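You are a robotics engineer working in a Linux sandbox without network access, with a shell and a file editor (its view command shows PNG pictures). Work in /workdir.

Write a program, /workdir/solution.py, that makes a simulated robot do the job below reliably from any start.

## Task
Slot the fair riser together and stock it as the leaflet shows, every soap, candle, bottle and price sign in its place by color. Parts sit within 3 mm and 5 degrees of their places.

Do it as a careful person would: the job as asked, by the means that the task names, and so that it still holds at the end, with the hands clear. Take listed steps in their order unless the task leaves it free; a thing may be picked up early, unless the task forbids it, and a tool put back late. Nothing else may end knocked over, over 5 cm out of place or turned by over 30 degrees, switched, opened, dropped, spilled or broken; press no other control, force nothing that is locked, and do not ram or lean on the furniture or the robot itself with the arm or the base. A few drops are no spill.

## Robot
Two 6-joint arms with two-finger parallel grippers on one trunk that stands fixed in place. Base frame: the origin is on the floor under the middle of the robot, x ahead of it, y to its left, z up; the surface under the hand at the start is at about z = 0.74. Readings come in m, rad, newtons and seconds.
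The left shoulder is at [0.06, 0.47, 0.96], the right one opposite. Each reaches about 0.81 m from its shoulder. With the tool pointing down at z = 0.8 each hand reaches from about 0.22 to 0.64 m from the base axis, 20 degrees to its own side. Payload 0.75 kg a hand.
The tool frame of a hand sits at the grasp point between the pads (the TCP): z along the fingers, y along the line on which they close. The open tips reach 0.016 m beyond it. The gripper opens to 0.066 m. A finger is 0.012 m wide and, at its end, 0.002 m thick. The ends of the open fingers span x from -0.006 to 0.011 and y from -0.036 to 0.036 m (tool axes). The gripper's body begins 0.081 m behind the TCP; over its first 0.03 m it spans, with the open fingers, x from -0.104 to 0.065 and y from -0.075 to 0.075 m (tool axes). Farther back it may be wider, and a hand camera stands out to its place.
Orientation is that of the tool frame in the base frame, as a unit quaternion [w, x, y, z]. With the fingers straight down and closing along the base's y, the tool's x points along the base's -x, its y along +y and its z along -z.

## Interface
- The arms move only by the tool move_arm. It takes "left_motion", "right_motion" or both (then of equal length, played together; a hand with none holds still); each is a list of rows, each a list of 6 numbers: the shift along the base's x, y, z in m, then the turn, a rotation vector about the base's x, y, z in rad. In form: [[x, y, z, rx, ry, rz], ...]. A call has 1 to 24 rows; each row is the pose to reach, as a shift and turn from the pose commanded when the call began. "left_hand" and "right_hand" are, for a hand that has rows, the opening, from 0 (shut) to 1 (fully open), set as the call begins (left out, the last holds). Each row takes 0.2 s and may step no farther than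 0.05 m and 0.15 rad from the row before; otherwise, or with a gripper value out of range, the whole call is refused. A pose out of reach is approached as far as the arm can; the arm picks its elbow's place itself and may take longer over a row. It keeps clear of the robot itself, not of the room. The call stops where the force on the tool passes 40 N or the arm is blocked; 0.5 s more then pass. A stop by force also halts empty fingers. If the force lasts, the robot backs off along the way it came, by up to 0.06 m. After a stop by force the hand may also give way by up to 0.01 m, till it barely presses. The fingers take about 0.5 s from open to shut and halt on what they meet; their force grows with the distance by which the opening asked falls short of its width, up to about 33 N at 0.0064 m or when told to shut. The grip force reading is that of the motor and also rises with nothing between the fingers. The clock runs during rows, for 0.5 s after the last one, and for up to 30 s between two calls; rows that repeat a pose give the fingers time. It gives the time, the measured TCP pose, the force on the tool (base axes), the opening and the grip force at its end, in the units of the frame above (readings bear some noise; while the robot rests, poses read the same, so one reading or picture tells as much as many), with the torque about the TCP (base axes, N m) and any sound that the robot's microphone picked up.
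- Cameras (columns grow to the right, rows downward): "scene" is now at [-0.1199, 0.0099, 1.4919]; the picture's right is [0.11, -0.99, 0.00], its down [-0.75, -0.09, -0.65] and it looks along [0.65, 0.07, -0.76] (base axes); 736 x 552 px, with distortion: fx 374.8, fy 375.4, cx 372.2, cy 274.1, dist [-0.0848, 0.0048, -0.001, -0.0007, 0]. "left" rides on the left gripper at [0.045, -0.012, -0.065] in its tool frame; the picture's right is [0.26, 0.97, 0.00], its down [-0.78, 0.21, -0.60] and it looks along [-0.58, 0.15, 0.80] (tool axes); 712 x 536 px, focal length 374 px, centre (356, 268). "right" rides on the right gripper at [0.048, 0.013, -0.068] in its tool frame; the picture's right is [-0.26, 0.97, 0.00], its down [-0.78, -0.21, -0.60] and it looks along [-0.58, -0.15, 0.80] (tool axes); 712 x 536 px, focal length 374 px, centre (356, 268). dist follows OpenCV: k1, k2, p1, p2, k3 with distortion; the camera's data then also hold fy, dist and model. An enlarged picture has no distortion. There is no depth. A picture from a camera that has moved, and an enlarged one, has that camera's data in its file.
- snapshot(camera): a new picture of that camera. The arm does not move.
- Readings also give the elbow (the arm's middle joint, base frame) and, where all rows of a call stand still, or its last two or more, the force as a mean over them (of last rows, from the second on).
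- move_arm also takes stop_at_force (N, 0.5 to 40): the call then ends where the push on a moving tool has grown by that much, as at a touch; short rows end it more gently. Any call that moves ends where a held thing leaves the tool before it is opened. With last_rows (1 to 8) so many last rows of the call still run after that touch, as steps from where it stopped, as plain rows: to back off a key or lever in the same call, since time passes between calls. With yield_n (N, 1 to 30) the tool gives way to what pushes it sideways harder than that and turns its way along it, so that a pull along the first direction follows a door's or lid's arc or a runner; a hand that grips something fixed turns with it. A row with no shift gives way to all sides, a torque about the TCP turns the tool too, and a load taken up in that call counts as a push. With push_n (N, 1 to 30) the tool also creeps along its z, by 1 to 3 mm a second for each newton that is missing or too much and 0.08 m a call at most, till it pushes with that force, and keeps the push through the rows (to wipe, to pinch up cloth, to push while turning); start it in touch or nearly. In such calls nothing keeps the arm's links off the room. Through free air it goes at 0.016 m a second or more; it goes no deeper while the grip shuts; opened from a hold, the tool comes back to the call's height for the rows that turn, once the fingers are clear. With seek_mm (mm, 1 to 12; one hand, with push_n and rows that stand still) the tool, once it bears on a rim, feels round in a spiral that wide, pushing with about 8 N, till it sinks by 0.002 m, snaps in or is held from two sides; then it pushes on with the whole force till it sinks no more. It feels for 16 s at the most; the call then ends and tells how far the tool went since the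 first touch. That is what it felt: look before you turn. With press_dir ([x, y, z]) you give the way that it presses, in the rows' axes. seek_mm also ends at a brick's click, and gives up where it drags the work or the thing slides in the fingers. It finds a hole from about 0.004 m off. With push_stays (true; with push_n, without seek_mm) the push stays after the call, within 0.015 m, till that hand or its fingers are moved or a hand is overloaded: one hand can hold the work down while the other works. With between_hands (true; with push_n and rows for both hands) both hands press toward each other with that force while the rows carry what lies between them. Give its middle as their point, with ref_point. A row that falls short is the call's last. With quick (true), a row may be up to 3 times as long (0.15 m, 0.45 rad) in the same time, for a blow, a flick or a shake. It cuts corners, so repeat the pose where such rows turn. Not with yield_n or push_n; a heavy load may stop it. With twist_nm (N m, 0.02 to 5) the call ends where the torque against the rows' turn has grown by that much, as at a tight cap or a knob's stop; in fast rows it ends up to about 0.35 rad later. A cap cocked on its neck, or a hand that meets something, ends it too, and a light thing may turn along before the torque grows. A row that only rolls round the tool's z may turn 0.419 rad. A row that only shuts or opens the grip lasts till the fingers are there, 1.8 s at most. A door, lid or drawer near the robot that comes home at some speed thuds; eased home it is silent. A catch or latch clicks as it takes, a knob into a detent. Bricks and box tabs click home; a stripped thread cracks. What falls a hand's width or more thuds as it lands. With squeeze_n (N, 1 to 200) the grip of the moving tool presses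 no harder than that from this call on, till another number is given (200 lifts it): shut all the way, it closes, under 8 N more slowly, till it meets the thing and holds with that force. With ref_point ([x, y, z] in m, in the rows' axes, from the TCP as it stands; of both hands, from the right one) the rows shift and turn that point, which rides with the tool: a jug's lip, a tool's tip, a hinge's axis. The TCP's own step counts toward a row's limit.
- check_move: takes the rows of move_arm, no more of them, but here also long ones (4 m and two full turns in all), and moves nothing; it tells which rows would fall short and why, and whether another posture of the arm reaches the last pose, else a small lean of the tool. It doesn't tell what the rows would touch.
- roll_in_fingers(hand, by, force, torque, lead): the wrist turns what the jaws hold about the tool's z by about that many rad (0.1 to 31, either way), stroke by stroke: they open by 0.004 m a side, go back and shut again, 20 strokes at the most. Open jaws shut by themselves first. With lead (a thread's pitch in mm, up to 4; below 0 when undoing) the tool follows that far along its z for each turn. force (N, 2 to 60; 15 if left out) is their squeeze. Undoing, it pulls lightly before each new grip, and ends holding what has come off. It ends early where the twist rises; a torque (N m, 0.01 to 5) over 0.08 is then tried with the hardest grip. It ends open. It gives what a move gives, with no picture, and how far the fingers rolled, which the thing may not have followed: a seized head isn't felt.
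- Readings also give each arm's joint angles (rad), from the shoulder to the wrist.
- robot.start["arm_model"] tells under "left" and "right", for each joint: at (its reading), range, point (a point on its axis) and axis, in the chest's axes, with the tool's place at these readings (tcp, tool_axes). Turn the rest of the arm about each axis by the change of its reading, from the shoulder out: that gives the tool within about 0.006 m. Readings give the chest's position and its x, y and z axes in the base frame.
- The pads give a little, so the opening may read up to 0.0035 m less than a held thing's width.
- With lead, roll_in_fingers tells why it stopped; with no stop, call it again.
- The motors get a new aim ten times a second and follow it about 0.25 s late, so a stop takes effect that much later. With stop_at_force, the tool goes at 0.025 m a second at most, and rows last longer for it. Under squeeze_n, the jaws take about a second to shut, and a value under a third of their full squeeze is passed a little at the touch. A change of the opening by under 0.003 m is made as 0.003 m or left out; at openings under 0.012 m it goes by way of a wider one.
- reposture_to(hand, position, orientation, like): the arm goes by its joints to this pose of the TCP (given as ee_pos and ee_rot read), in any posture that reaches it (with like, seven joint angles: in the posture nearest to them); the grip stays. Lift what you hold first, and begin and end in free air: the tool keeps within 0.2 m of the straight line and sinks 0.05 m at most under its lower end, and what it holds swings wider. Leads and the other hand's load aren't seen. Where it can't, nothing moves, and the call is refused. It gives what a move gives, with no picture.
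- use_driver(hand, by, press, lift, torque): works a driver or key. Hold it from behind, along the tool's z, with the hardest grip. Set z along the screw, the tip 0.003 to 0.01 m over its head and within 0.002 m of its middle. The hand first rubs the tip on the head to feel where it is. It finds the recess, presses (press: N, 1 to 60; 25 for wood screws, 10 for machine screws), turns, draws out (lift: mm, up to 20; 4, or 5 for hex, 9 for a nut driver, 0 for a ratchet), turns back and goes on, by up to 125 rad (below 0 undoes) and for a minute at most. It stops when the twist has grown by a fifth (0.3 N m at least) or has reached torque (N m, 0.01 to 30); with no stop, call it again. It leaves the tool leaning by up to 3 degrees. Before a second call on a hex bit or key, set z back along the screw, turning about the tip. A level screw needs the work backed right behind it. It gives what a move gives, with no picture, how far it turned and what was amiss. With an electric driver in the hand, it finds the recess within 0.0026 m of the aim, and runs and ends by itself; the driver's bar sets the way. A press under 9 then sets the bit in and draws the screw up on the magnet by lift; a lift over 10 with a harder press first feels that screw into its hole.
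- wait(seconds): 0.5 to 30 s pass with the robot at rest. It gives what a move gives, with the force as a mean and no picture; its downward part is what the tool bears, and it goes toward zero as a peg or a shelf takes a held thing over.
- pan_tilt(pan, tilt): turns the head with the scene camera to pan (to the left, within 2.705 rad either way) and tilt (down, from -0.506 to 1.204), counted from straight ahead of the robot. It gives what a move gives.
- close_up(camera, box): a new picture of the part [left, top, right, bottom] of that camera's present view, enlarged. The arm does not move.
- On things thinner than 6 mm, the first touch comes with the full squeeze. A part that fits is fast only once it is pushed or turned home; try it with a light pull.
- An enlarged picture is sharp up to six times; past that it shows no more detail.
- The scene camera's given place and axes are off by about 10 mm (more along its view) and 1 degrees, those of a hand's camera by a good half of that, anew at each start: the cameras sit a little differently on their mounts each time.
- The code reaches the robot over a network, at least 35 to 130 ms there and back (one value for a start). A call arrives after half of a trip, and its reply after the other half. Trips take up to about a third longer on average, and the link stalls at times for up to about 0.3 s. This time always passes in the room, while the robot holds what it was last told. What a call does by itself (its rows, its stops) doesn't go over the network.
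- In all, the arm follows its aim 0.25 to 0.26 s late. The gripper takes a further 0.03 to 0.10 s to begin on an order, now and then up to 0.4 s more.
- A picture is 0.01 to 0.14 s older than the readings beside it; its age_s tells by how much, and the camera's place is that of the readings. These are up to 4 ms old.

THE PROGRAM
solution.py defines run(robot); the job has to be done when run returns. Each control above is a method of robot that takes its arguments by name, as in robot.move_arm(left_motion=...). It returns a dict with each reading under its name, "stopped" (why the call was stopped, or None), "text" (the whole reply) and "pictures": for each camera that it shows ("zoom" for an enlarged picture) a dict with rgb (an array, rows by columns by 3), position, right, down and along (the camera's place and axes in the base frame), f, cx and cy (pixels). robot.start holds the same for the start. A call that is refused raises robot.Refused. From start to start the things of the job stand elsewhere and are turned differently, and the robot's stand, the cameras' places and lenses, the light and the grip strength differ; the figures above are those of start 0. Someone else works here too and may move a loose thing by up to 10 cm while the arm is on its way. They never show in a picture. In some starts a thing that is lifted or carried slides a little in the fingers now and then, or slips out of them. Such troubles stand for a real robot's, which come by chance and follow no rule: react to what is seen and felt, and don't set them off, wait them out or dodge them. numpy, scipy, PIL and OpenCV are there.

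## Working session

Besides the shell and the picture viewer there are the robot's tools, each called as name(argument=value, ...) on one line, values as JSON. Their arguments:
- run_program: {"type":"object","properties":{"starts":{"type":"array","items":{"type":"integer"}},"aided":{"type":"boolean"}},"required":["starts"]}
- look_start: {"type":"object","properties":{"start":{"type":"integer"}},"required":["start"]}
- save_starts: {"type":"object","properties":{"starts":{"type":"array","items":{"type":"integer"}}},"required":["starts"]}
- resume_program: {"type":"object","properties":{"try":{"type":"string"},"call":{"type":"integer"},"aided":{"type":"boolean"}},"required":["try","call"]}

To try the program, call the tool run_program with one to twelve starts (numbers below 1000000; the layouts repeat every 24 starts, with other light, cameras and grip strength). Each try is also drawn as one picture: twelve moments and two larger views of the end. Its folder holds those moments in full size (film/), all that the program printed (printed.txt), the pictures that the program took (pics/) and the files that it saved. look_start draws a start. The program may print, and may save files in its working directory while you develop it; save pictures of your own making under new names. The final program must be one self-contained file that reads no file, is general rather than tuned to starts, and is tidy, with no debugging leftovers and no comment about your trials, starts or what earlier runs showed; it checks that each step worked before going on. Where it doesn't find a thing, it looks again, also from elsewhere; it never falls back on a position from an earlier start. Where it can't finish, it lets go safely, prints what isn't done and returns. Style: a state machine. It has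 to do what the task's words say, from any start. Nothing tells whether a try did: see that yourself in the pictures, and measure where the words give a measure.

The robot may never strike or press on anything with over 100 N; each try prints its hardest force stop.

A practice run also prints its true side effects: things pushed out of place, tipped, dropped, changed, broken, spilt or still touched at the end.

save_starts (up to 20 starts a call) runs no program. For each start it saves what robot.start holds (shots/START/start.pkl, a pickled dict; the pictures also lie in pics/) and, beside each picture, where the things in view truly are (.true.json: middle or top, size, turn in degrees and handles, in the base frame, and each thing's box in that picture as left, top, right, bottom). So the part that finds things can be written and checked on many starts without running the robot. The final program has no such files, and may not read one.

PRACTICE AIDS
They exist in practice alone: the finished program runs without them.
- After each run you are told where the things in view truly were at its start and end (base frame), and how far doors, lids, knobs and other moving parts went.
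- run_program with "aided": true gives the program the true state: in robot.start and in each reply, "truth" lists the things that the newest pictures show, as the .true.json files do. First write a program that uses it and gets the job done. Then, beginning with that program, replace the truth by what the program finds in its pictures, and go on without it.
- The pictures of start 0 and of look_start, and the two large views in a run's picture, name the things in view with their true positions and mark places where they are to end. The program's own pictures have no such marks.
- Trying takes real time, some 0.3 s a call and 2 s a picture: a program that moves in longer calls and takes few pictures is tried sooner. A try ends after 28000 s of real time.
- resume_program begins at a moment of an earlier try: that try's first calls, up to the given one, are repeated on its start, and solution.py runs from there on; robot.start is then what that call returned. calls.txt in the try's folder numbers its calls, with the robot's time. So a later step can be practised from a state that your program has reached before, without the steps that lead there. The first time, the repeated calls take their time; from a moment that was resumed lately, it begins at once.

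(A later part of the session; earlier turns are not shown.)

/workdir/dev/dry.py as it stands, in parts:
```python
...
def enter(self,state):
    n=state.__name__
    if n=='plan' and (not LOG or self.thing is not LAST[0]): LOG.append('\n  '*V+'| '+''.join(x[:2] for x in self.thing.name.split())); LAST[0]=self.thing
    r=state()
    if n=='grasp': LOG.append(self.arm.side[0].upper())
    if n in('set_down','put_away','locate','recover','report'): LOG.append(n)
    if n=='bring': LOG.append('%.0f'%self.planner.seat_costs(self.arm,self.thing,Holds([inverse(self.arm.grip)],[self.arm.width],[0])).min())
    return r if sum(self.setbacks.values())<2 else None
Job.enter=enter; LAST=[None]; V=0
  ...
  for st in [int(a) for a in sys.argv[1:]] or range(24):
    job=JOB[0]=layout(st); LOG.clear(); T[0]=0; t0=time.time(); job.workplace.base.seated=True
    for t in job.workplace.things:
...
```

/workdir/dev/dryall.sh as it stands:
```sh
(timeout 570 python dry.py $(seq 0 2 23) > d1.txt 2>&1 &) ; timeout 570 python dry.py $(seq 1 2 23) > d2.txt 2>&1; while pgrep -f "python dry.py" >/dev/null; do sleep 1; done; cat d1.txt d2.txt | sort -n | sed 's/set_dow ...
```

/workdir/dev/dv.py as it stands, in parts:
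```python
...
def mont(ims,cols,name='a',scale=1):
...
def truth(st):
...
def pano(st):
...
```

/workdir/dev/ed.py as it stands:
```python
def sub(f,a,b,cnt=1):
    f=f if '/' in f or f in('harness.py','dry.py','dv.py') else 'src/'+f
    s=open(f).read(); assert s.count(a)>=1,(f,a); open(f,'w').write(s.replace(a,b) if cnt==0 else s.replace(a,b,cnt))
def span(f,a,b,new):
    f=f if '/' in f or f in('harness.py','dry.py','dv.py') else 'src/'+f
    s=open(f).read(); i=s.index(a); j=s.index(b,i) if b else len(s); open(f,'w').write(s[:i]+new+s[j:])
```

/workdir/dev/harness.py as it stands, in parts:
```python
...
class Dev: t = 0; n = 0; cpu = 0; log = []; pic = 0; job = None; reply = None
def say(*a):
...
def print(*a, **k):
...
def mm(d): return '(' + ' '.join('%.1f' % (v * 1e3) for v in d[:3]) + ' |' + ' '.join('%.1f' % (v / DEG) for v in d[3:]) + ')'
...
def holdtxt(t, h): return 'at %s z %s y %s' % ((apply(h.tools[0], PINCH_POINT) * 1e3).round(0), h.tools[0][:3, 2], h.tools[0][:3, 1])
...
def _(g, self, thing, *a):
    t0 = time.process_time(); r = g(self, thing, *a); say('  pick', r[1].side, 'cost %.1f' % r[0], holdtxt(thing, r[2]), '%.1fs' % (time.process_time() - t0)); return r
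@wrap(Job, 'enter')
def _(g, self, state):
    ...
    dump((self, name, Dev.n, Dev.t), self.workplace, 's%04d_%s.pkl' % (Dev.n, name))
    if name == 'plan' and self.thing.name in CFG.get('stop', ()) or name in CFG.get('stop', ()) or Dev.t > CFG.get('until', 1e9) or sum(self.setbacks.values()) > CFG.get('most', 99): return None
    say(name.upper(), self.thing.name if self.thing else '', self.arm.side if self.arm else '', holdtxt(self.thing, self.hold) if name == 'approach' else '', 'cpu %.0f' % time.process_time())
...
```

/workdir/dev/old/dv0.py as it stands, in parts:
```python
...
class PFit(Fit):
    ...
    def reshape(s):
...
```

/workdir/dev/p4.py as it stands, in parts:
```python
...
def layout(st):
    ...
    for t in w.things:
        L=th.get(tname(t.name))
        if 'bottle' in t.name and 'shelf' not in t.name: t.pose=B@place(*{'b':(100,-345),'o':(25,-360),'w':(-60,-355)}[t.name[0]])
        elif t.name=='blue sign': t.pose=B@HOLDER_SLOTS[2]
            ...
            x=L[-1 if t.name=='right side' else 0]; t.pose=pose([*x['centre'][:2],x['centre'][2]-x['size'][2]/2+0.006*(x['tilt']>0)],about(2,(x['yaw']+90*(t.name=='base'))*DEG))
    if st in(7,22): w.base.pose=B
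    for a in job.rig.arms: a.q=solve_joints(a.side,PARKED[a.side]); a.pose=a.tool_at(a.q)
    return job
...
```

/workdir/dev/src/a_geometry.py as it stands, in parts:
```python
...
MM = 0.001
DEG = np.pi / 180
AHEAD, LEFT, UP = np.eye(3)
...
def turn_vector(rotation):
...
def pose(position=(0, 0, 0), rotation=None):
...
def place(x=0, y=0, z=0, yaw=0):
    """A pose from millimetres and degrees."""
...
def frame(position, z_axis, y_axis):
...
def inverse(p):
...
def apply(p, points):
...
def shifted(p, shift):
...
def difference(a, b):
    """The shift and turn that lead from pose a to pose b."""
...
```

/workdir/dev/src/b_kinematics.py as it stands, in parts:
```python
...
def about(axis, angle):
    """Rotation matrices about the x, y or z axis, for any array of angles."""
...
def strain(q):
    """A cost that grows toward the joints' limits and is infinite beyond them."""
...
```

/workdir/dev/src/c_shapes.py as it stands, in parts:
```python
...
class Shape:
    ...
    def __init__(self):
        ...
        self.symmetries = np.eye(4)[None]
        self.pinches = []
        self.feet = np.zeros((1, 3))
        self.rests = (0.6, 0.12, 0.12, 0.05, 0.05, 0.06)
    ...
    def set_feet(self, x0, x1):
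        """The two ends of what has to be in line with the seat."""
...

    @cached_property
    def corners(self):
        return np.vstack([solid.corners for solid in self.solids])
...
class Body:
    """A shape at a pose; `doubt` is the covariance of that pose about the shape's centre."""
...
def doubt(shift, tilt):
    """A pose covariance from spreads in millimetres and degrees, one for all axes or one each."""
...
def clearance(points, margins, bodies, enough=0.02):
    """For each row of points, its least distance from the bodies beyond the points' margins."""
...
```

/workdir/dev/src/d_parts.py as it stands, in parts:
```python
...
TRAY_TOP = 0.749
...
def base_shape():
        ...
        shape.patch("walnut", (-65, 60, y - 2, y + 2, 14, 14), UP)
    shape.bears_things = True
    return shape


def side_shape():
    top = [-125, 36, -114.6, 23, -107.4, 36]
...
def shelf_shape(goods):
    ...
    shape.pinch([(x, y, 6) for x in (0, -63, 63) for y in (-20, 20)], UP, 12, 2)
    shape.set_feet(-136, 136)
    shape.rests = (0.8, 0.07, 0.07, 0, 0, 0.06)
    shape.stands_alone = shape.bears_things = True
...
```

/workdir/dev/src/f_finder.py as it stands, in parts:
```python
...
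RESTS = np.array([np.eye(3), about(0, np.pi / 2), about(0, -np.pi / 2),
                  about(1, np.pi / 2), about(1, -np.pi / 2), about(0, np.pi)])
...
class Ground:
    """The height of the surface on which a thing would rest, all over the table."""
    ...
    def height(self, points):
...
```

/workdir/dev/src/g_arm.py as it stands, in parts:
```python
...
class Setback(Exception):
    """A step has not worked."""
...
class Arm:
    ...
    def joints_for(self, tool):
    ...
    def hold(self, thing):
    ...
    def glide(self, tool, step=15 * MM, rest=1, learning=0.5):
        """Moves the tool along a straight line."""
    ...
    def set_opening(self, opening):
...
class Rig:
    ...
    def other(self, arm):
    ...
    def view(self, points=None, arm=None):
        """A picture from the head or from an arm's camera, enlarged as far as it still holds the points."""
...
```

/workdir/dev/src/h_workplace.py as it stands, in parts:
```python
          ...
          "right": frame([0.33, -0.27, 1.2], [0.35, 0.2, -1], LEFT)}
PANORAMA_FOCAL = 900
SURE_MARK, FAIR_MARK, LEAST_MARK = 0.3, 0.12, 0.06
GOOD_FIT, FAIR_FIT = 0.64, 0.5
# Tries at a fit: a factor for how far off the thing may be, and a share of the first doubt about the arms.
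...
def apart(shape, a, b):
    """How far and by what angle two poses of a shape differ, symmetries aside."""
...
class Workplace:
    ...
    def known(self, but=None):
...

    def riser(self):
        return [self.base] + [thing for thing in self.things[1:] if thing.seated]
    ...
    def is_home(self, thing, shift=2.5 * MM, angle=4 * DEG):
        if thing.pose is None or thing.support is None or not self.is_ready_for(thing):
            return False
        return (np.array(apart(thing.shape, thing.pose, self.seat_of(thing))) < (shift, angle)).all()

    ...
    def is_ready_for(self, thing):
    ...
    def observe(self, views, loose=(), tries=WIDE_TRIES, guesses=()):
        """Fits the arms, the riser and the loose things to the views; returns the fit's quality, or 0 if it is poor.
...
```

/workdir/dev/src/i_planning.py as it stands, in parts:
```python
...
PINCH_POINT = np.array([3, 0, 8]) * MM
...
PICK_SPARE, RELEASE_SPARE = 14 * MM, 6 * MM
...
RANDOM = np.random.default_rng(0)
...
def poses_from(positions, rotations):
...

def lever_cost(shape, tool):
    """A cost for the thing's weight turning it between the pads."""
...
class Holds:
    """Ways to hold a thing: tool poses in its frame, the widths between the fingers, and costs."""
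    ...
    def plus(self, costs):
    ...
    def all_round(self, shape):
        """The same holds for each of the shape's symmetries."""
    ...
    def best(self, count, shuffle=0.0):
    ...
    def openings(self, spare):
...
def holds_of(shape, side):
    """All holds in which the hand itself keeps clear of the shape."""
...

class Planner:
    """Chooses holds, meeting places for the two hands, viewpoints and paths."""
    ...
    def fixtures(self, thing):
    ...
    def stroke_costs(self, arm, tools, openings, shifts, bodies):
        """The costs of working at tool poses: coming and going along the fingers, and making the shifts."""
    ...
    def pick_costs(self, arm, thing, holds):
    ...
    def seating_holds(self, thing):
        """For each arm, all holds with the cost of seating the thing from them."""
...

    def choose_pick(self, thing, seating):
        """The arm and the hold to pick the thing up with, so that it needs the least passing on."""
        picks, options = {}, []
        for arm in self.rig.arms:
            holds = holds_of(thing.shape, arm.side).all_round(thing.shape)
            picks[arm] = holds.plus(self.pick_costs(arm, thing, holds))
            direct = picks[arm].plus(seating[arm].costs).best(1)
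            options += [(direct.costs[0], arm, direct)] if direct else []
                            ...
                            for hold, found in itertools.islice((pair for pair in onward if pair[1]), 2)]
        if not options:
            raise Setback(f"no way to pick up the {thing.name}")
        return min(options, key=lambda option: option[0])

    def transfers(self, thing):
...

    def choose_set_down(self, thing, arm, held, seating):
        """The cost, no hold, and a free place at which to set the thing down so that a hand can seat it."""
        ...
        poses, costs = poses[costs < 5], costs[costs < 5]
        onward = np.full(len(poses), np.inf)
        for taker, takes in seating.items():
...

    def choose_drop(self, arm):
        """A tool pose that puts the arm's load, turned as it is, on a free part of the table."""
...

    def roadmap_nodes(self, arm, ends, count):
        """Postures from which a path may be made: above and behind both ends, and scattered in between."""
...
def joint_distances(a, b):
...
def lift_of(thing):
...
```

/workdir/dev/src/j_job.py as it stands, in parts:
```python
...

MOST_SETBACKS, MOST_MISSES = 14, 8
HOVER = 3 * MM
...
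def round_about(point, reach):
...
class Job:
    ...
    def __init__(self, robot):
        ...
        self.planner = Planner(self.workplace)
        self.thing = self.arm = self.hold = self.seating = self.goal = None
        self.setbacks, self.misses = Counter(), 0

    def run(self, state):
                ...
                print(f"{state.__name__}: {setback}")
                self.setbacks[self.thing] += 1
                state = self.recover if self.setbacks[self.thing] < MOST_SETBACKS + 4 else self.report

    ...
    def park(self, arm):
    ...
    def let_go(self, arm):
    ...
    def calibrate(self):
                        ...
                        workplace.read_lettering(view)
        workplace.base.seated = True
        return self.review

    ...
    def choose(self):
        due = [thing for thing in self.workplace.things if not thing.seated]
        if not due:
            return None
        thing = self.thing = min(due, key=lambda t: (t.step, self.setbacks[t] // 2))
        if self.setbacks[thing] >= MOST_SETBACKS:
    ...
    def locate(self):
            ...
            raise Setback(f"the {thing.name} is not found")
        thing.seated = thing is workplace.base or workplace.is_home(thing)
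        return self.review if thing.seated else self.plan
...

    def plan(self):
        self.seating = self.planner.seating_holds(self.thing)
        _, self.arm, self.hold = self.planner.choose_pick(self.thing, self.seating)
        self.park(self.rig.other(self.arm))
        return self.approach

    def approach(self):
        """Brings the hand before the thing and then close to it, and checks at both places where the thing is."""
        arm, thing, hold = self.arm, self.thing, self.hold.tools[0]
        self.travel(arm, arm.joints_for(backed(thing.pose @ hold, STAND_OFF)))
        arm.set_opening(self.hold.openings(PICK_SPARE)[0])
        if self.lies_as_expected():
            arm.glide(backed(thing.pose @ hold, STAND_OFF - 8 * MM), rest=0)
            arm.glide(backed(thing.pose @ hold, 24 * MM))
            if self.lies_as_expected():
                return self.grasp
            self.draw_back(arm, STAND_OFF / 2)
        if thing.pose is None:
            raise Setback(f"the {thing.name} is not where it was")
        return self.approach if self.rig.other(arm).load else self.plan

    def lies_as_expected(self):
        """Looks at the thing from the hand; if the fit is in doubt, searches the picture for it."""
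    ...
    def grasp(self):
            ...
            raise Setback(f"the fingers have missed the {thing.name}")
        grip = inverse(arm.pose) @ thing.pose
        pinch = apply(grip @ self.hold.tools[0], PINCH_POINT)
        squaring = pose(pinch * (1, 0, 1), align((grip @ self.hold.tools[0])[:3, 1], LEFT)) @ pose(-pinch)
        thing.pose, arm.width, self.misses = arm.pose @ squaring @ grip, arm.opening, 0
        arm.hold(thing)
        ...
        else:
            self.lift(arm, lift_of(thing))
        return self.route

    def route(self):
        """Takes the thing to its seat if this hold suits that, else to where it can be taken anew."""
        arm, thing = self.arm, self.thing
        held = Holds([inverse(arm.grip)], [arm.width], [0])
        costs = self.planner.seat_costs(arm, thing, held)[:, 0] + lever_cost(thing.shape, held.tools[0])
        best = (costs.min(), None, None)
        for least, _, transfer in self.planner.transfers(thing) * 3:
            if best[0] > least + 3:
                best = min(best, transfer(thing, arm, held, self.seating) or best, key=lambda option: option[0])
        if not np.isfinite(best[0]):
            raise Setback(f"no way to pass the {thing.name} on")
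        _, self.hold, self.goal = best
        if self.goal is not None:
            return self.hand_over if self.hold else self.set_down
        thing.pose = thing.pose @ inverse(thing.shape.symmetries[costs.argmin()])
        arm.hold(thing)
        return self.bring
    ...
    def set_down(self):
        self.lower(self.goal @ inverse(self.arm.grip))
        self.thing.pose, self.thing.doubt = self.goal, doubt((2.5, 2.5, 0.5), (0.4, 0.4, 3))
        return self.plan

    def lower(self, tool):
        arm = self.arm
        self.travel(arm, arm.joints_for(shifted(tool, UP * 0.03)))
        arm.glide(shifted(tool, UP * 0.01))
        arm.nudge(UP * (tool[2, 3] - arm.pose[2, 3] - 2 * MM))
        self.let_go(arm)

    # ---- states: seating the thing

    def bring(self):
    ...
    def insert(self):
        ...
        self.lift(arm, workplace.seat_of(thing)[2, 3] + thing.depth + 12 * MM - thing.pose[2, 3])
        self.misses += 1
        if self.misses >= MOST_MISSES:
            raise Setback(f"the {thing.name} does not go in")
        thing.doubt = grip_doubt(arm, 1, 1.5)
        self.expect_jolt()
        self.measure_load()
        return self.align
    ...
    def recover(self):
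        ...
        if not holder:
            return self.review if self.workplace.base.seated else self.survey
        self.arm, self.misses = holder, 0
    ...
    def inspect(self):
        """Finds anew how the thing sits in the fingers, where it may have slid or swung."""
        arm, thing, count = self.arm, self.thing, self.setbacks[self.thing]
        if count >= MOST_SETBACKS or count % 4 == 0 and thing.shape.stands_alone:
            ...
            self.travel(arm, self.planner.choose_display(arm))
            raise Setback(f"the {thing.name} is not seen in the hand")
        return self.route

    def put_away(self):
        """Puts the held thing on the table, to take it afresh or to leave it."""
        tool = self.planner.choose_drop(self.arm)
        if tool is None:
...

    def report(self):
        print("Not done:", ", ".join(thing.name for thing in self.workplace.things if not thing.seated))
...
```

```bash
cd /workdir/dev; cp -r src old/src_028; cat > /tmp/e1.py <<'E'
from ed import *
# ---- workplace
sub('h_workplace.py','''PANORAMA_FOCAL = 900
''','''PANORAMA_FOCAL = 900
TURNING_PLACE, WAY_STEP = (-25, 45), 15
''')
sub('h_workplace.py','''    def riser(self):''','''    def neighbours(self, bodies, within):
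        """The loose things that could stand elsewhere and are so near to the bodies, the nearest first."""
        gaps = {thing: clearance(apply(thing.pose, thing.shape.probes)[None], 0, bodies, 0.1)[0] for thing in self.known()
                if thing.shape.stands_alone and not thing.seated and thing.name != bodies[0].name}
        return sorted((thing for thing in gaps if gaps[thing] < within), key=gaps.get)

    def room_for(self, thing, rise):
        """The room that the thing needs, raised by so much: where it lies, and for the base its whole way."""
        poses = self.way_of_base() if thing is self.base else [thing.pose]
        return [Body(thing.name, thing.shape, shifted(each, UP * rise)) for each in poses]

    def hindrances(self, thing):
        """The loose things that lie on the thing or in its way."""
        return self.neighbours(self.room_for(thing, 6 * MM), (10 if thing is self.base else -3) * MM)

    def way_of_base(self):
        """Poses that lead the base to the middle of the tray, by way of the place where there is room to turn it."""
        now = inverse(self.bench.pose) @ self.base.pose
        (x, y), yaw = now[:2, 3] / MM, (turn_vector(now[:3, :3])[2] / DEG + 170) % 360 - 170
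        turning = [(TURNING_PLACE[0], y, yaw), (*TURNING_PLACE, yaw), (*TURNING_PLACE, 0)] if abs(yaw) > 8 else []
        stops = np.array([(x, y, yaw), *turning, (0, 5, 0)])
        lengths = np.r_[0, np.linalg.norm(np.diff(stops, axis=0) * (1, 1, 2.5), axis=1).cumsum()]
        way = [np.interp(np.arange(0, lengths[-1] + WAY_STEP, WAY_STEP), lengths, column) for column in stops.T]
        return np.array([self.bench.pose @ place(x, y, 0, yaw) for x, y, yaw in zip(*way)])

    def riser(self):''')
sub('h_workplace.py','''        if thing.pose is None or thing.support is None or not self.is_ready_for(thing):
            return False
''','''        if thing.pose is not None and thing is self.base:
            return len(self.riser()) > 1 or (np.array(apart(thing.shape, thing.pose, self.bench.pose)) < (20 * MM, 3 * DEG)).all()
        if thing.pose is None or not self.is_ready_for(thing):
            return False
''')
# ---- planner
span('i_planning.py','    def choose_pick(self','        picks, options','''    def pick_holds(self, arm, thing):
        holds = holds_of(thing.shape, arm.side).all_round(thing.shape)
        return holds.plus(self.pick_costs(arm, thing, holds))

    def choose_pick(self, thing, seating):
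        """The cost, arm and hold to pick the thing up with, so that it needs the least passing on."""
''')
sub('i_planning.py','''            holds = holds_of(thing.shape, arm.side).all_round(thing.shape)
            picks[arm] = holds.plus(self.pick_costs(arm, thing, holds))
''','''            picks[arm] = self.pick_holds(arm, thing)
''')
sub('i_planning.py','''        if not options:
            raise Setback(f"no way to pick up the {thing.name}")
        return min(options, key=lambda option: option[0])
''','''        return cheapest(options)

    def choose_clearing(self, thing, reserved):
        """The cost, arm and hold to pick the thing up with and put it out of the reserved room."""
        return cheapest((hold.costs[0] + self.places_to_leave(thing, arm, hold, reserved)[1].min(initial=np.inf), arm, hold)
                        for arm in self.rig.arms for hold in self.pick_holds(arm, thing).best(6, shuffle=2))

    def choose_towing(self):
        """The cost, arm and hold by which the base can be led farthest: a finger in a slot, the other outside."""
        way = self.workplace.way_of_base()
        options = []
        for arm, x, y, sign in itertools.product(self.rig.arms, (0, -40, 40), (-147.8, 147.8), (-1, 1)):
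            tool = frame(np.array([x, y, 14]) * MM, -UP, sign * LEFT) @ pose(-PINCH_POINT)
            costs = self.towing_costs(arm, way @ tool)
            if len(costs) >= min(len(way), 4):
                options.append((costs.mean() + abs(x) / 40 - len(costs) / 4, arm, Holds([tool], [14.4 * MM], [0])))
        return cheapest(options)

    def towing_costs(self, arm, tools):
        """The costs of the tool poses, as far along them as the arm can go."""
        costs = self.stroke_costs(arm, tools, np.full(len(tools), 25 * MM), [], self.fixtures(self.workplace.base))
        smooth = np.r_[True, abs(np.diff(arm.joints_for(tools), axis=0)).max(1) < 0.5]
        return costs[np.logical_and.accumulate((costs < 4) & smooth)]
''')
span('i_planning.py','    def choose_set_down(self','        onward = np.full','''    def free_places(self, thing, arm, held, rest, reserved=()):
        """Poses on free and level ground, turned about the vertical from the rest, and the costs of setting the thing there."""
        shape, bench, bodies = thing.shape, self.workplace.bench, self.fixtures(thing)
        centres = apply(bench.pose, RANDOM.uniform((-0.19, -0.42, 0), (0.12, 0.42, 0), (12000, 3)))
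        square = RANDOM.integers(0, 4, len(centres)) * np.pi / 2
        turns = bench.pose[:3, :3] @ about(2, square + RANDOM.uniform(-1, 1, len(centres)) ** 3 * np.pi / 4) @ rest
        shelves = [other.pose for other in self.workplace.known(but=thing)
                   if shape.bears_things and reserved and other.shape.bears_things and not other.seated and other.pose[2, 2] > 0.999]
        poses = np.concatenate([np.reshape(shelves, (-1, 4, 4)), poses_from(centres - turns @ shape.centre, turns)])
        boxes = shape.box @ poses[:, :3, :3].swapaxes(1, 2) + poses[:, None, :3, 3]
        levels = Ground(bench, self.workplace.known(but=thing)).height(boxes + 0.25 * (boxes.mean(1, keepdims=True) - boxes))
        poses[:, 2, 3] += levels[:, 0] - boxes[..., 2].min(1)
        usable = (np.ptp(levels, axis=1) < MM) & ((abs(levels[:, 0] - TRAY_TOP) < MM) | (np.arange(len(poses)) < len(shelves)))
        usable &= strain(arm.joints_for(poses @ held.tools)) < 2
        poses, levels = poses[usable][:1200], levels[usable][:1200, :1]
        points = shape.probes @ poses[:, :3, :3].swapaxes(1, 2) + poses[:, None, :3, 3]
        points[..., 2] = points[..., 2].clip(levels + 19 * MM)
        room = clearance(points, 0, [body for body in [*bodies, *reserved] if body is not bench], 0.05)
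        free = np.nonzero((room > 15 * MM) & (clearance(points, 0, [bench]) > 15 * MM))[0][:150]
        poses, costs = poses[free], (0.05 - room[free]) / 0.03 + (levels[free, 0] - TRAY_TOP) / 0.008
        costs += self.stroke_costs(arm, poses @ held.tools, held.openings(PICK_SPARE).repeat(len(poses)), [UP * 0.03], bodies)
        costs += 10 * shape.radius * joint_distances(arm.joints_for(poses @ held.tools), arm.joints_for(thing.pose @ held.tools))[:, 0]
        return poses[np.isfinite(costs)], costs[np.isfinite(costs)]

    def places_to_leave(self, thing, arm, held, reserved):
        """Free places for the thing on the side that is now lowest, or failing that on another."""
        for rest in sorted(RESTS, key=lambda rest: -rest[2] @ thing.pose[2, :3]):
            poses, costs = self.free_places(thing, arm, held, rest, reserved)
            if len(poses) or arm.load is not thing:
                break
        return poses, costs

    def choose_set_down(self, thing, arm, held, seating):
        """The cost, no hold, and a free place at which to set the thing down so that a hand can seat it."""
        upright = thing.shape.symmetries[np.argmax(thing.shape.symmetries[:, 2, 2] * held.tools[0, 2, 2] < 0)]
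        poses, costs = self.free_places(thing, arm, held, upright[:3, :3])
        poses, costs, bodies = poses[costs < 5], costs[costs < 5], self.fixtures(thing)
''')
span('i_planning.py','    def choose_drop(self','    def roadmap_nodes','')
sub('i_planning.py','''def lever_cost(shape''','''def cheapest(options):
    """The option whose first item, its cost, is least; None if there is none at a finite cost."""
    return min((option for option in options if np.isfinite(option[0])), key=lambda option: option[0], default=None)


def lever_cost(shape''')
# ---- job
J='j_job.py'
sub(J,"self.thing = self.arm = self.hold = self.seating = self.goal = None","self.due = self.thing = self.arm = self.hold = self.seating = self.goal = None")
sub(J,'''                self.setbacks[self.thing] += 1
                state = self.recover if self.setbacks[self.thing] <''','''                self.setbacks[self.due] += 1
                state = self.recover if self.setbacks[self.due] <''')
sub(J,"        workplace.base.seated = True\n","        workplace.base.seated = workplace.is_home(workplace.base)\n")
sub(J,'''        due = [thing for thing in self.workplace.things if not thing.seated]
        if not due:
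            return None
        thing = self.thing = min(due, key''','''        waiting = [thing for thing in self.workplace.things if not thing.seated]
        if not waiting:
            return None
        thing = self.due = self.thing = min(waiting, key''')
sub(J,"thing.seated = thing is workplace.base or workplace.is_home(thing)","thing.seated = workplace.is_home(thing)")
span(J,'    def plan(self):','    def approach(self)','''    def plan(self):
        """Chooses an arm and a hold for the thing that is due, or for a loose one that has to make room for it."""
        thing, planner, workplace = self.due, self.planner, self.workplace
        hindrances, pick = workplace.hindrances(thing), None
        if not hindrances and thing is workplace.base:
            pick = planner.choose_towing()
        elif not hindrances:
            self.seating = planner.seating_holds(thing)
            pick = planner.choose_pick(thing, self.seating) or planner.choose_pick(thing, self.seating)
        if not pick:
            self.setbacks[thing] += 1
            for thing in hindrances or workplace.neighbours([self.due], 30 * MM):
                pick = planner.choose_clearing(thing, workplace.room_for(self.due, 15 * MM))
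                if pick:
                    break
            else:
                raise Setback(f"no way to take the {self.due.name}")
        self.thing, (_, self.arm, self.hold) = thing, pick
        self.park(self.rig.other(self.arm))
        return self.approach

''')
sub(J,"arm.set_opening(self.hold.openings(PICK_SPARE)[0])","arm.set_opening(self.hold.openings(RELEASE_SPARE if thing is self.workplace.base else PICK_SPARE)[0])")
sub(J,'''        grip = inverse(arm.pose) @ thing.pose
        pinch''','''        if thing is self.workplace.base:
            return self.tow
        grip = inverse(arm.pose) @ thing.pose
        pinch''')
sub(J,'''            self.lift(arm, lift_of(thing))
        return self.route
''','''            self.lift(arm, lift_of(thing))
        return self.route if thing is self.due else self.put_away

    def tow(self):
        """Slides the base a stroke along its way and looks where it has got to; lets go where the hold no longer serves."""
        arm, base, workplace = self.arm, self.thing, self.workplace
        way, grip = workplace.way_of_base()[:4], inverse(base.pose) @ arm.pose
        slip = difference(self.hold.tools[0], grip)
        if (len(way) == 1 or workplace.hindrances(base) or len(self.planner.towing_costs(arm, way @ grip)) < len(way)
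                or abs(slip[:3]).max() > 15 * MM or abs(slip[5]) > 15 * DEG):
            self.let_go(arm)
            base.seated = workplace.is_home(base)
            return self.review
        arm.glide(way[-1] @ grip, step=8 * MM, learning=0)
        base.pose, base.doubt = way[-1], doubt((5, 5, 0.3), (0.1, 0.1, 3))
        if not workplace.observe([self.rig.view(round_about(base.centre, 0.2))], [base]):
            raise Setback("the base is not where it was led")
        return self.tow
''')
sub(J,'''        self.lower(self.goal @ inverse(self.arm.grip))
        self.thing.pose, self.thing.doubt = self.goal, doubt((2.5, 2.5, 0.5), (0.4, 0.4, 3))
        return self.plan

    def lower(self, tool):
        arm = self.arm
''','''        arm, thing, tool = self.arm, self.thing, self.goal @ inverse(self.arm.grip)
''')
sub(J,'''- 2 * MM))
        self.let_go(arm)
''','''- 2 * MM))
        self.let_go(arm)
        thing.pose, thing.doubt = self.goal, doubt((2.5, 2.5, 0.5), (0.4, 0.4, 3))
        return self.review if self.leaving else self.plan
''')
sub(J,"        _, self.hold, self.goal = best\n","        (_, self.hold, self.goal), self.leaving = best, False\n")
sub(J,"self.setbacks, self.misses = Counter(), 0","self.setbacks, self.misses, self.leaving = Counter(), 0, False")
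sub(J,"return self.review if self.workplace.base.seated else self.survey","return self.review if self.due else self.survey")
sub(J,"arm, thing, count = self.arm, self.thing, self.setbacks[self.thing]","arm, thing, count = self.arm, self.thing, self.setbacks[self.due]")
sub(J,'''            raise Setback(f"the {thing.name} is not seen in the hand")
        return self.route
''','''            raise Setback(f"the {thing.name} is not seen in the hand")
        return self.route if thing is self.due else self.put_away
''')
span(J,'        tool = self.planner.choose_drop','    def report','''        arm, thing = self.arm, self.thing
        reserved = [] if thing is self.due else self.workplace.room_for(self.due, 15 * MM)
        poses, costs = self.planner.places_to_leave(thing, arm, Holds([inverse(arm.grip)], [arm.width], [0]), reserved)
        if not len(poses):
            raise Setback(f"no room to put the {thing.name} down")
        self.goal, self.leaving = poses[costs.argmin()], True
        return self.set_down

''')
# dev tools
sub('harness.py',"r = g(self, thing, *a); say('  pick', r[1].side, 'cost %.1f' % r[0], holdtxt(thing, r[2]), '%.1fs' % (time.process_time() - t0)); return r","r = g(self, thing, *a); say('  pick', r and (r[1].side, 'cost %.1f' % r[0], holdtxt(thing, r[2])), '%.1fs' % (time.process_time() - t0)); return r")
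sub('harness.py',"if name == 'plan' and self.thing.name in","if name == 'tow': say('   base', mm(difference(self.workplace.bench.pose, self.workplace.base.pose)), 'slip', mm(difference(self.hold.tools[0], inverse(self.thing.pose) @ self.arm.pose)), 'T', Dev.reply[self.arm.side + '_ft_torque'])\n    if name == 'plan' and self.due.name in")
sub('dry.py',"job.workplace.base.seated=True","job.workplace.base.seated=job.workplace.is_home(job.workplace.base)")
sub('dry.py',"""    if n=='plan' and (not LOG or self.thing is not LAST[0]): LOG.append('\\n  '*V+'| '+''.join(x[:2] for x in self.thing.name.split())); LAST[0]=self.thing
    r=state()
""","""    r=state()
    if n=='plan' and (not LOG or self.thing is not LAST[0]): LOG.append('\\n  '*V+'| '+''.join(x[:2] for x in self.thing.name.split())); LAST[0]=self.thing
    if n=='tow': LOG.append('t')
""")
sub('dry.py',"sum(self.setbacks.values())<2","sum(self.setbacks.values())<9")
sub('./p4.py',"    if st in(7,22): w.base.pose=B\n","")
sub('./p4.py',"'b':(100,-345)","'b':(100,-355)")
E
python /tmp/e1.py 2>&1 | tail -3; PYTHONPATH=. python /tmp/e1.py 2>&1 | tail -3; timeout 500 python dry.py 7 22 17
```

```text
  File "/tmp/e1.py", line 1, in <module>
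    from ed import *
ModuleNotFoundError: No module named 'ed'
7 sim 1471 cpu 16 | lesi R L 1 | risi R <<route: no way to pass the right side on>> recover L 1 | sosh L 1 | cash L 0 | bosh L 0 | he L 0 | ra R L 3 | blbo R set_down L 1 | whbo R set_down L 0 | orbo R set_down L 0 | yeca R set_down L set_down L set_down L inf | reca R set_down L 1 | teca R set_down L 1 | piso L 3 | grso L 2 | puso L 3 | blsi R L 2 | yesi L 0 | pisi L 0
22 sim 2365 cpu 21 | bosh L put_away set_down locate | piso L put_away set_down locate | grso L put_away set_down locate | puso L put_away set_down locate | ba L t t locate L t t t t t t t t t locate L t t t t t t t t t t t t t t t t t t t t t t t t t t t t t t t t t t t t t t t t t t t t t t t t t t t t t t t t t t t t t t t t t t t t t t t t t t t t t t t t t t t t t t t t t t t t t t t t t t t t t t t t t t t t t t t t t t t t t t t t t t t t t t t t t t t t t t t t t t t t t t t t t t t t t t t t t t t t t t t t t t t t t t t t t t t t t t | lesi R L 0 | risi R 1 | bosh L put_away set_down locate | sosh L 0 | cash L 0 | bosh L 0 | he L 0 | ra R L R 2 | blbo R set_down L 0 | whbo R set_down L 0 | orbo R 2 | yeca R set_down L 0 | reca R 4 | teca R 1 | piso L 0 | grso L 1 | puso L 1 | blsi R L 1 | yesi R 1 | pisi R 1
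17 sim 375 cpu 5 | lesi R L 1 | risi R 0 | sosh L 0 <<plan: no way to take the candle shelf>> recover locate <<plan: no way to take the candle shelf>> recover locate <<plan: no way to take the candle shelf>> recover locate <<plan: no way to take the candle shelf>> recover locate <<plan: no way to take the candle shelf>> recover
```

```bash
cd /workdir/dev; cat > /tmp/e1.py <<'E'
from ed import *
sub('d_parts.py','''    shape.bears_things = True
    return shape


def side_shape''','''    shape.set_feet(-127.5, 127.5)
    shape.bears_things = True
    return shape


def side_shape''')
sub('h_workplace.py','lengths[-1] + WAY_STEP, WAY_STEP)','lengths[-1] + 0.6 * WAY_STEP, WAY_STEP)')
sub('j_job.py','''        if (len(way) == 1 or workplace.hindrances(base) or len(self.planner.towing_costs(arm, way @ grip)) < len(way)
                or abs(slip[:3]).max() > 15 * MM or abs(slip[5]) > 15 * DEG):
            self.let_go(arm)
''','''        self.misses += 1
        if (len(way) == 1 or workplace.hindrances(base) or len(self.planner.towing_costs(arm, way @ grip)) < len(way)
                or abs(slip[:3]).max() > 15 * MM or abs(slip[5]) > 15 * DEG or self.misses > MOST_STROKES):
            self.let_go(arm)
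            self.setbacks[base] += 1
''')
sub('j_job.py','MOST_SETBACKS, MOST_MISSES = 14, 8','MOST_SETBACKS, MOST_MISSES, MOST_STROKES = 14, 8, 20')
sub('j_job.py','''        if thing is self.workplace.base:
            return self.tow
''','''        self.misses = 0
        if thing is self.workplace.base:
            return self.tow
''')
sub('j_job.py','thing.pose, arm.width, self.misses = arm.pose @ squaring @ grip, arm.opening, 0','thing.pose, arm.width = arm.pose @ squaring @ grip, arm.opening')
E
PYTHONPATH=. python /tmp/e1.py; timeout 500 python dry.py 7 22; python - <<'E'
from dv import *
for st in (17,):
    th=truth(st); r=th['front rail'][0]; B=pose([*r['centre'][:2],TRAY_TOP],about(2,r['yaw']*DEG))@place(35,190)
    print(st,B[:3,3].round(3),round(r['yaw'],1))
    for n,L in th.items():
        for x in L:
            if 'shelf' in n: print('   ',n,(apply(inverse(B),x['centre'])*1e3).round(0),x['yaw'],x.get('tilt'))
mont([pano(17)[0].rgb[:,:900]],1,scale=0.8)
E
```

```text
7 sim 2096 cpu 23 | bosh L put_away set_down locate | piso L put_away set_down locate | grso L put_away set_down locate | puso L put_away set_down locate | ba L t t t t t t t locate L t t t t t t t t | lesi L 2 | risi R L 3 | bosh L put_away set_down locate | sosh L 0 | cash L 0 | bosh L set_down L 1 | he L 1 | ra L 2 | blbo R set_down L 0 | whbo R set_down L 0 | orbo R set_down L 0 | yeca R set_down L 0 | reca R set_down L 0 | teca R set_down L 0 | piso L 1 | grso L 1 | puso L 1 | blsi R L 1 | yesi R L 1 | pisi R 2
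22 sim 2014 cpu 23 | bosh L put_away set_down locate | piso L put_away set_down locate | grso L put_away set_down locate | puso L put_away set_down locate | ba L t t t t t t t t t t locate L t t | lesi R L 0 | risi R 1 | bosh L put_away set_down locate | sosh L 0 | cash L 0 | bosh L 1 | he L 0 | ra L 2 | blbo R set_down L 0 | whbo R set_down L 0 | orbo R 2 | yeca R set_down L 0 | reca R set_down L 0 | teca R 1 | piso L 1 | grso L 1 | puso L 1 | blsi R L 1 | yesi R 1 | pisi R 1
17 [0.45 0.05 0.75] 0.0
    soap shelf [-35. 298.   6.] 0.0 0
    candle shelf [-45. 471.  -3.] -180.0 0
    bottle shelf [-35. 210.   6.] 0.0 0
```

View /workdir/v/a.png

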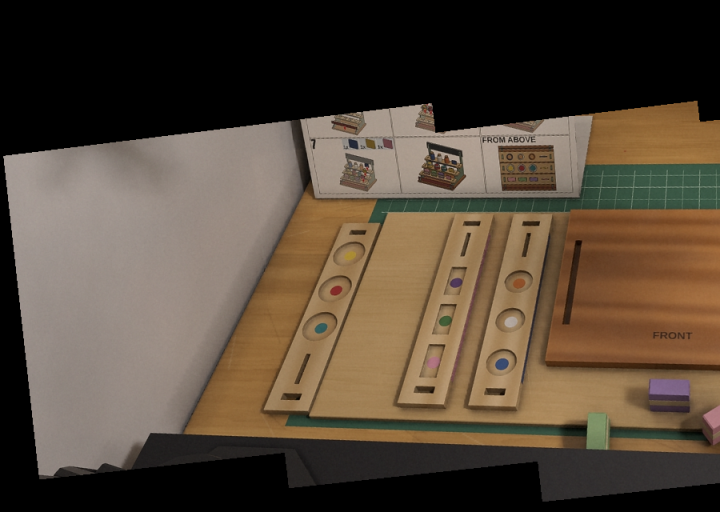

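```bash
cd /workdir/dev; cat > /tmp/e1.py <<'E'
from ed import *
sub('c_shapes.py',"        self.pinches = []\n","        self.pinches, self.walls = [], []\n")
sub('c_shapes.py','''    @cached_property
    def corners(self)''','''    def wall(self, places, axis, width):
        """Places to pinch from above with a fingertip, or both, in a hollow."""
        self.walls += [(np.array(p) * MM, axis, width * MM) for p in places]

    @cached_property
    def corners(self)''')
sub('d_parts.py','''UP)
    shape.set_feet(-127.5''','''UP)
    shape.wall([(x, y, 14) for x in (0, -40, 40) for y in (-147.8, 147.8)], LEFT, 14.4)
    shape.set_feet(-127.5''')
sub('d_parts.py','''    shape.set_feet(-136, 136)
    shape.rests''','''    shape.wall([(0, 0, 15)], AHEAD, {"soap": 15, "candle": 17.5, "bottle": 25.5}[goods])
    shape.set_feet(-136, 136)
    shape.rests''')
sub('i_planning.py','''class Planner:''','''def wall_holds(shape):
    """The holds that reach into the shape's hollows; they serve to move it, not to seat it."""
    return [Holds([frame(point, -UP, sign * axis) @ pose(-PINCH_POINT)], [width], [1 + abs(point[0]) / 0.04])
            for point, axis, width in shape.walls for sign in (-1, 1)]


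class Planner:''')
span('i_planning.py','        return cheapest((hold.costs[0] + self.places_to_leave','    def towing_costs','''        options = []
        for arm in self.rig.arms:
            walls = [hold.plus(self.pick_costs(arm, thing, hold)) for hold in wall_holds(thing.shape)]
            options += [(hold.costs[0] + self.places_to_leave(thing, arm, hold, reserved)[1].min(initial=np.inf), arm, hold)
                        for hold in [*self.pick_holds(arm, thing).best(6, shuffle=2), *walls] if np.isfinite(hold.costs[0])]
        return cheapest(options)

    def choose_towing(self):
        """The cost, arm and hold by which the base can be led farthest along its way."""
        way, options = self.workplace.way_of_base(), []
        for arm, hold in itertools.product(self.rig.arms, wall_holds(self.workplace.base.shape)):
            costs = self.towing_costs(arm, way @ hold.tools)
            if len(costs) >= min(len(way), 4):
                options.append((hold.costs[0] + costs.mean() - len(costs) / 4, arm, hold))
        return cheapest(options)

''')
J='j_job.py'
span(J,'        if not pick:\n','        self.park(self.rig.other(self.arm))\n        return self.approach','''        self.clearing = not pick
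        if self.clearing:
            self.setbacks[thing] += 1
            for thing in hindrances or [thing, *workplace.neighbours([thing], 30 * MM)]:
                if pick := thing.shape.stands_alone and planner.choose_clearing(thing, workplace.room_for(self.due, 15 * MM)):
                    break
            else:
                raise Setback(f"no way to take the {self.due.name}")
        self.thing, (_, self.arm, self.hold) = thing, pick
''')
sub(J,"return self.route if thing is self.due else self.put_away","return self.put_away if self.clearing else self.route",0)
sub(J,"self.review if self.leaving else","self.review if self.clearing else")
sub(J,"(_, self.hold, self.goal), self.leaving = best, False","_, self.hold, self.goal = best")
sub(J,"self.misses, self.leaving","self.misses, self.clearing")
sub(J,"self.goal, self.leaving","self.goal, self.clearing")
sub(J,"reserved = [] if thing is self.due else self.workplace.room_for(self.due, 15 * MM)","reserved = self.workplace.room_for(self.due, 15 * MM) if self.clearing else []")
sub(J,'''"""Chooses an arm and a hold for the thing that is due, or for a loose one that has to make room for it."""''','''"""Chooses an arm and a hold for the thing that is due; if it is hemmed in, for clearing it or a neighbour."""''')
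sub('dry.py',"""    if n in('set_down','put_away','locate','recover','report'): LOG.append(n)""","""    if n in('set_down','put_away','recover','report'): LOG.append(n)""")
E
PYTHONPATH=. python /tmp/e1.py; sed -i "s/s\/set_down\/s\/g;/s\/set_down\/s\/g; s\/put_away\/P\/g; s\/ t\/t\/g;/" dryall.sh; bash dryall.sh | cut -c1-150,400-460
```

```text
0 1294 lesi R L 1 risi R 1 sosh L 0 cash L 1 bosh L s L 2 he R L 1 ra R 4 blbo R s L 0 whbo R s L 0 orbo R 1 yeca R s L 0 reca R 2 |teca R 1 piso L 0 
1 1384 lesi R L 0 risi R 2 sosh L 0 cash L 0 bosh L R L 4 he R L 1 ra R 4 blbo R s L 0 whbo R s L 0 orbo R s L 0 yeca R s L 0 reca R s L 0 |teca R s L
2 1414 lesi R L 1 risi R 3 sosh L 0 cash L 0 bosh L 1 he L 1 ra L 2 blbo R s L 0 whbo R s L 0 orbo R s L 0 yeca R s L 0 reca R s L 0 |teca R s L 0 pis
3 1686 lesi L 2 risi R L 3 sosh L 0 cash L 0 bosh L 1 he L 1 ra L 2 blbo R s L 0 whbo R s L 0 orbo R s L 0 yeca R s L 0 reca R s L 0 |teca R s L 0 pis
4 1387 lesi R L 1 risi R 1 sosh L 0 cash L 1 bosh L R L 2 he R L 1 ra R 5 blbo R s L 0 whbo R s L 0 orbo R 1 yeca R s L 0 reca R 2 |teca R 1 piso L 0 
5 1288 lesi R L 0 risi R 1 sosh L 0 cash L 0 bosh L 0 he L 0 ra L 2 blbo R s L 0 whbo R s L 0 orbo R 1 yeca R s L 0 reca R 3 |teca R 1 piso L 1 grso L
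6 1294 lesi R L 0 risi R 0 sosh L 0 cash L 0 bosh L 1 he R L 0 ra R 2 blbo R s L 0 whbo R 1 orbo R 0 yeca R 2 reca R 1 |teca R 0 piso L 0 grso L 1 pus
7 1874 bosh L P s piso L P s grso L P s puso L P s ba Lttttttt Ltttttttt lesi L 2 risi R L 3 bosh L P s sosh L 0 cash L 0 bosh L 0 he L 1 ra L 2 blbo 
8 1278 lesi R L 1 risi R 0 sosh L 0 cash L 0 bosh L 0 he R L 0 ra R 2 blbo R s L 0 whbo R s L 0 orbo R 0 yeca R s L 0 reca R 1 |teca R 1 piso L 0 grso
9 1234 lesi L 1 risi L 0 sosh L 0 cash L 0 bosh L 0 he L 1 ra L 2 blbo R s L 0 whbo L 0 orbo R s L 0 yeca R s L 0 reca R s L 0 |teca R s L 0 piso L 1 
10 1352 lesi R L 1 risi R 1 sosh L 0 cash L 0 bosh L 0 he L 0 ra L 2 blbo R s L 0 whbo R s L 0 orbo R 1 yeca R s L 0 reca R 3 |teca R 1 piso L 0 grso 
11 1235 lesi L 1 risi R 2 sosh L 0 cash L 0 bosh L 0 he L 0 ra L 2 blbo R s L 0 whbo L 0 orbo R 4 yeca R s L 0 reca R s L 0 |teca R 3 piso L 0 grso L 
12 1392 lesi L 2 risi R L 0 sosh L 0 cash L 0 bosh L 1 he L 1 ra L 2 blbo R s L 0 whbo R s L 0 orbo R s L 0 yeca R s L 0 reca R s L 0 |teca R s L 0 pi
13 1328 lesi L 2 risi R L 0 sosh L 0 cash L 0 bosh L s L 0 he L 1 ra L 1 blbo R s L 0 whbo R s L 0 orbo R s L 0 yeca R s L 0 reca R s L 0 |teca R s L 
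14 1323 lesi R L 1 risi R 1 sosh L 0 cash L 0 bosh L 1 he L 0 ra L 2 blbo R s L 0 whbo R s L 0 orbo R 2 yeca R s L 0 reca R s L 0 |teca R 1 piso L 0 g
15 1473 lesi R L 0 risi R 1 sosh L 0 cash L 0 bosh L 1 he R L 1 ra R 3 blbo R s L 0 whbo R s L 0 orbo R 4 yeca R s L 0 reca R s L 0 |teca R 2 piso L 0
16 1264 lesi R L 0 risi R 1 sosh L 0 cash L 0 bosh L s L 1 he L 0 ra L 2 blbo R s L 0 whbo R s L 0 orbo R 2 yeca R s L 0 reca R s L 0 |teca R 1 piso L
17 1282 lesi R L 0 risi R 0 sosh L 0 cash L P s L 1 bosh L 2 he R L R 1 ra R 2 blbo R s L 0 whbo R 1 orbo R 0 yeca R 2 reca R 0 |teca R 0 piso L 0 grs
18 1348 lesi R L 1 risi R 1 sosh L 0 cash L 0 bosh L 1 he L 0 ra L 2 blbo R s L 0 whbo R s L 0 orbo R 1 yeca R s L 0 reca R 3 |teca R 1 piso L 0 grso 
19 1324 lesi R L 0 risi R 1 sosh L 0 cash L 0 bosh L 0 he L 0 ra L 2 blbo R s L 0 whbo R s L 0 orbo R 1 yeca R s L 0 reca R 3 |teca R 1 piso L 0 grso 
20 1279 lesi L 2 risi R L 4 sosh L 0 cash L 0 bosh L 0 he L 1 ra L 2 blbo R s L 0 whbo R s L 0 orbo R s L 0 yeca R s L 0 reca R s L 0 |teca R s L 0 pi
21 1307 lesi R L 0 risi R 0 sosh L 0 cash L 0 bosh L 0 he R L 0 ra R 2 blbo R s L 0 whbo R s L 0 orbo R 0 yeca R s L 0 reca R 1 |teca R 1 piso L 0 grs
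22 1795 bosh L P s piso L P s grso L P s puso L P s ba Ltttttttttt Ltt lesi R L 0 risi R 1 bosh L P s sosh L 0 bosh L P s cash L 0 bosh L 1 he L 0 ra 
23 1334 lesi R L 0 risi R 1 sosh L 0 cash L 0 bosh L 0 he L 0 ra L 2 blbo R s L 0 whbo R s L 0 orbo R 1 yeca R s L 0 reca R 3 |teca R 1 piso L 0 grso 
```

```bash
cd /workdir/dev; cat d1.txt d2.txt | grep -c . ; grep -h "<<\|inf\|{" d1.txt d2.txt | cut -c1-20 ; grep -ho "<<[^>]*>>\|{[^}]*}" d1.txt d2.txt; grep -h "^3 " d2.txt | cut -c150-; python build.py "moves=1, fits=1, most=14, stop=['left side','candle shelf']"
```

```text
24
_down L 0 | yeca R set_down L 0 | reca R set_down L 0 | teca R set_down L 0 | piso L 0 | grso L 1 | puso L 1 | blsi R L 1 | yesi L R 2 | pisi R 2
{'moves': 1, 'fits': 1, 'most': 14, 'stop': ['left side', 'candle shelf']}
```

run_program(starts=[7,22])

```text
start 7: the program ran to its end; ended at 265 s after 147 calls; force stops 0; side effects: none; picture: runs/029_start7/film.png
truly, at the start (base frame, m): riser base middle [0.515, 0.184, 0.756], turned 90.0 degrees; stepped side middle [0.468, -0.064, 0.861], turned 0.0 degrees; stepped side middle [0.468, -0.101, 0.861], turned 0.0 degrees; front rail middle [0.465, 0.006, 0.762], turned 0.0 degrees; header sign middle [0.465, -0.028, 0.777], turned 0.0 degrees; soap shelf middle [0.465, 0.494, 0.755], turned 0.0 degrees; pink guest soap middle [0.325, 0.111, 0.77], turned -90.0 degrees; green guest soap middle [0.298, 0.272, 0.77], turned 121.0 degrees; purple guest soap middle [0.325, 0.196, 0.77], turned -90.0 degrees; pink price sign middle [0.349, -0.159, 0.771], turned -90.0 degrees; candle shelf middle [0.518, 0.667, 0.753], turned -44.0 degrees; yellow travel candle middle [0.571, -0.302, 0.757], turned 102.0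 degrees; red travel candle middle [0.61, -0.23, 0.766], turned -177.0 degrees; teal travel candle middle [0.416, -0.3, 0.757], turned 128.0 degrees; yellow price sign middle [0.313, -0.159, 0.771], turned -90.0 degrees; bottle shelf middle [0.465, 0.406, 0.755], turned 0.0 degrees
truly, at the end (base frame, m): riser base middle [0.515, 0.184, 0.756], turned 90.0 degrees; stepped side middle [0.468, -0.064, 0.861], turned 0.0 degrees; stepped side middle [0.468, -0.101, 0.861], turned 0.0 degrees; front rail middle [0.465, 0.006, 0.762], turned 0.0 degrees; header sign middle [0.465, -0.028, 0.777], turned 0.0 degrees; soap shelf middle [0.465, 0.494, 0.755], turned 0.0 degrees; pink guest soap middle [0.325, 0.111, 0.77], turned -90.0 degrees; green guest soap middle [0.344, 0.598, 0.77], turned 179.0 degrees; purple guest soap middle [0.445, 0.587, 0.77], turned 2.0 degrees; pink price sign middle [0.349, -0.159, 0.771], turned -90.0 degrees; candle shelf middle [0.518, 0.667, 0.753], turned -44.0 degrees; yellow travel candle middle [0.571, -0.302, 0.757], turned 102.0 degrees; red travel candle middle [0.61, -0.23, 0.766], turned -177.0 degrees; teal travel candle middle [0.416, -0.3, 0.757], turned 128.0 degrees; yellow price sign middle [0.313, -0.159, 0.771], turned -90.0 degrees; bottle shelf middle [0.465, 0.406, 0.755], turned 0.0 degrees
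71 approach: the pink soap is not where it was
85 approach: the pink soap is not where it was
99 approach: the pink soap is not where it was
115 approach: the bottle shelf is not where it was
129 approach: the pink soap is not where it was
143 approach: the pink soap is not where it was
147 Not done: base, left side, right side, soap shelf, candle shelf, bottle shelf, header, rail, blue bottle, white bottle, orange bottle, yellow candle, red candle, teal candle, pink soap, green soap, purple soap, blue sign, yellow sign, pink sign
seated 0

start 22: the program ran to its end; ended at 326 s after 201 calls; force stops 0; side effects: none; picture: runs/029_start22/film.png
truly, at the start (base frame, m): riser base middle [0.582, 0.135, 0.756], turned -174.0 degrees; stepped side middle [0.418, -0.114, 0.861], turned 0.0 degrees; stepped side middle [0.418, -0.151, 0.861], turned 0.0 degrees; front rail middle [0.415, -0.044, 0.762], turned 0.0 degrees; header sign middle [0.415, -0.078, 0.777], turned 0.0 degrees; soap shelf middle [0.415, 0.444, 0.755], turned 0.0 degrees; pink guest soap middle [0.31, 0.075, 0.77], turned 108.0 degrees; green guest soap middle [0.271, 0.285, 0.77], turned -86.0 degrees; purple guest soap middle [0.28, 0.168, 0.77], turned 173.0 degrees; pink price sign middle [0.299, -0.209, 0.771], turned -90.0 degrees; candle shelf middle [0.383, 0.592, 0.754], turned -2.0 degrees; yellow travel candle middle [0.421, -0.312, 0.762], turned -174.0 degrees; red travel candle middle [0.558, -0.336, 0.757], turned -162.0 degrees; teal travel candle middle [0.335, -0.273, 0.766], turned 88.0 degrees; yellow price sign middle [0.263, -0.209, 0.771], turned -90.0 degrees; bottle shelf middle [0.415, 0.356, 0.755], turned 0.0 degrees
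truly, at the end (base frame, m): riser base middle [0.427, 0.169, 0.756], turned -177.0 degrees; stepped side middle [0.418, -0.114, 0.861], turned 0.0 degrees; stepped side middle [0.418, -0.151, 0.861], turned 0.0 degrees; front rail middle [0.415, -0.044, 0.762], turned 0.0 degrees; header sign middle [0.415, -0.078, 0.777], turned 0.0 degrees; soap shelf middle [0.415, 0.444, 0.755], turned 0.0 degrees; pink guest soap middle [0.551, -0.247, 0.77], turned 0.0 degrees; green guest soap middle [0.372, 0.52, 0.77], turned 2.0 degrees; purple guest soap middle [0.271, 0.521, 0.77], turned -179.0 degrees; pink price sign middle [0.299, -0.209, 0.771], turned -90.0 degrees; candle shelf middle [0.383, 0.592, 0.754], turned -2.0 degrees; yellow travel candle middle [0.421, -0.312, 0.762], turned -174.0 degrees; red travel candle middle [0.558, -0.336, 0.757], turned -162.0 degrees; teal travel candle middle [0.335, -0.273, 0.766], turned 88.0 degrees; yellow price sign middle [0.263, -0.209, 0.771], turned -90.0 degrees; bottle shelf middle [0.415, 0.444, 0.767], turned 1.0 degrees
71 grasp: the right arm can't reach
147 plan: no way to take the base
157 plan: no way to take the base
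184 tow: the left arm stopped: out of reach
197 approach: the orange bottle is not where it was
201 Not done: base, left side, right side, soap shelf, candle shelf, bottle shelf, header, rail, blue bottle, white bottle, orange bottle, yellow candle, red candle, teal candle, pink soap, green soap, purple soap, blue sign, yellow sign, pink sign
seated 0
```

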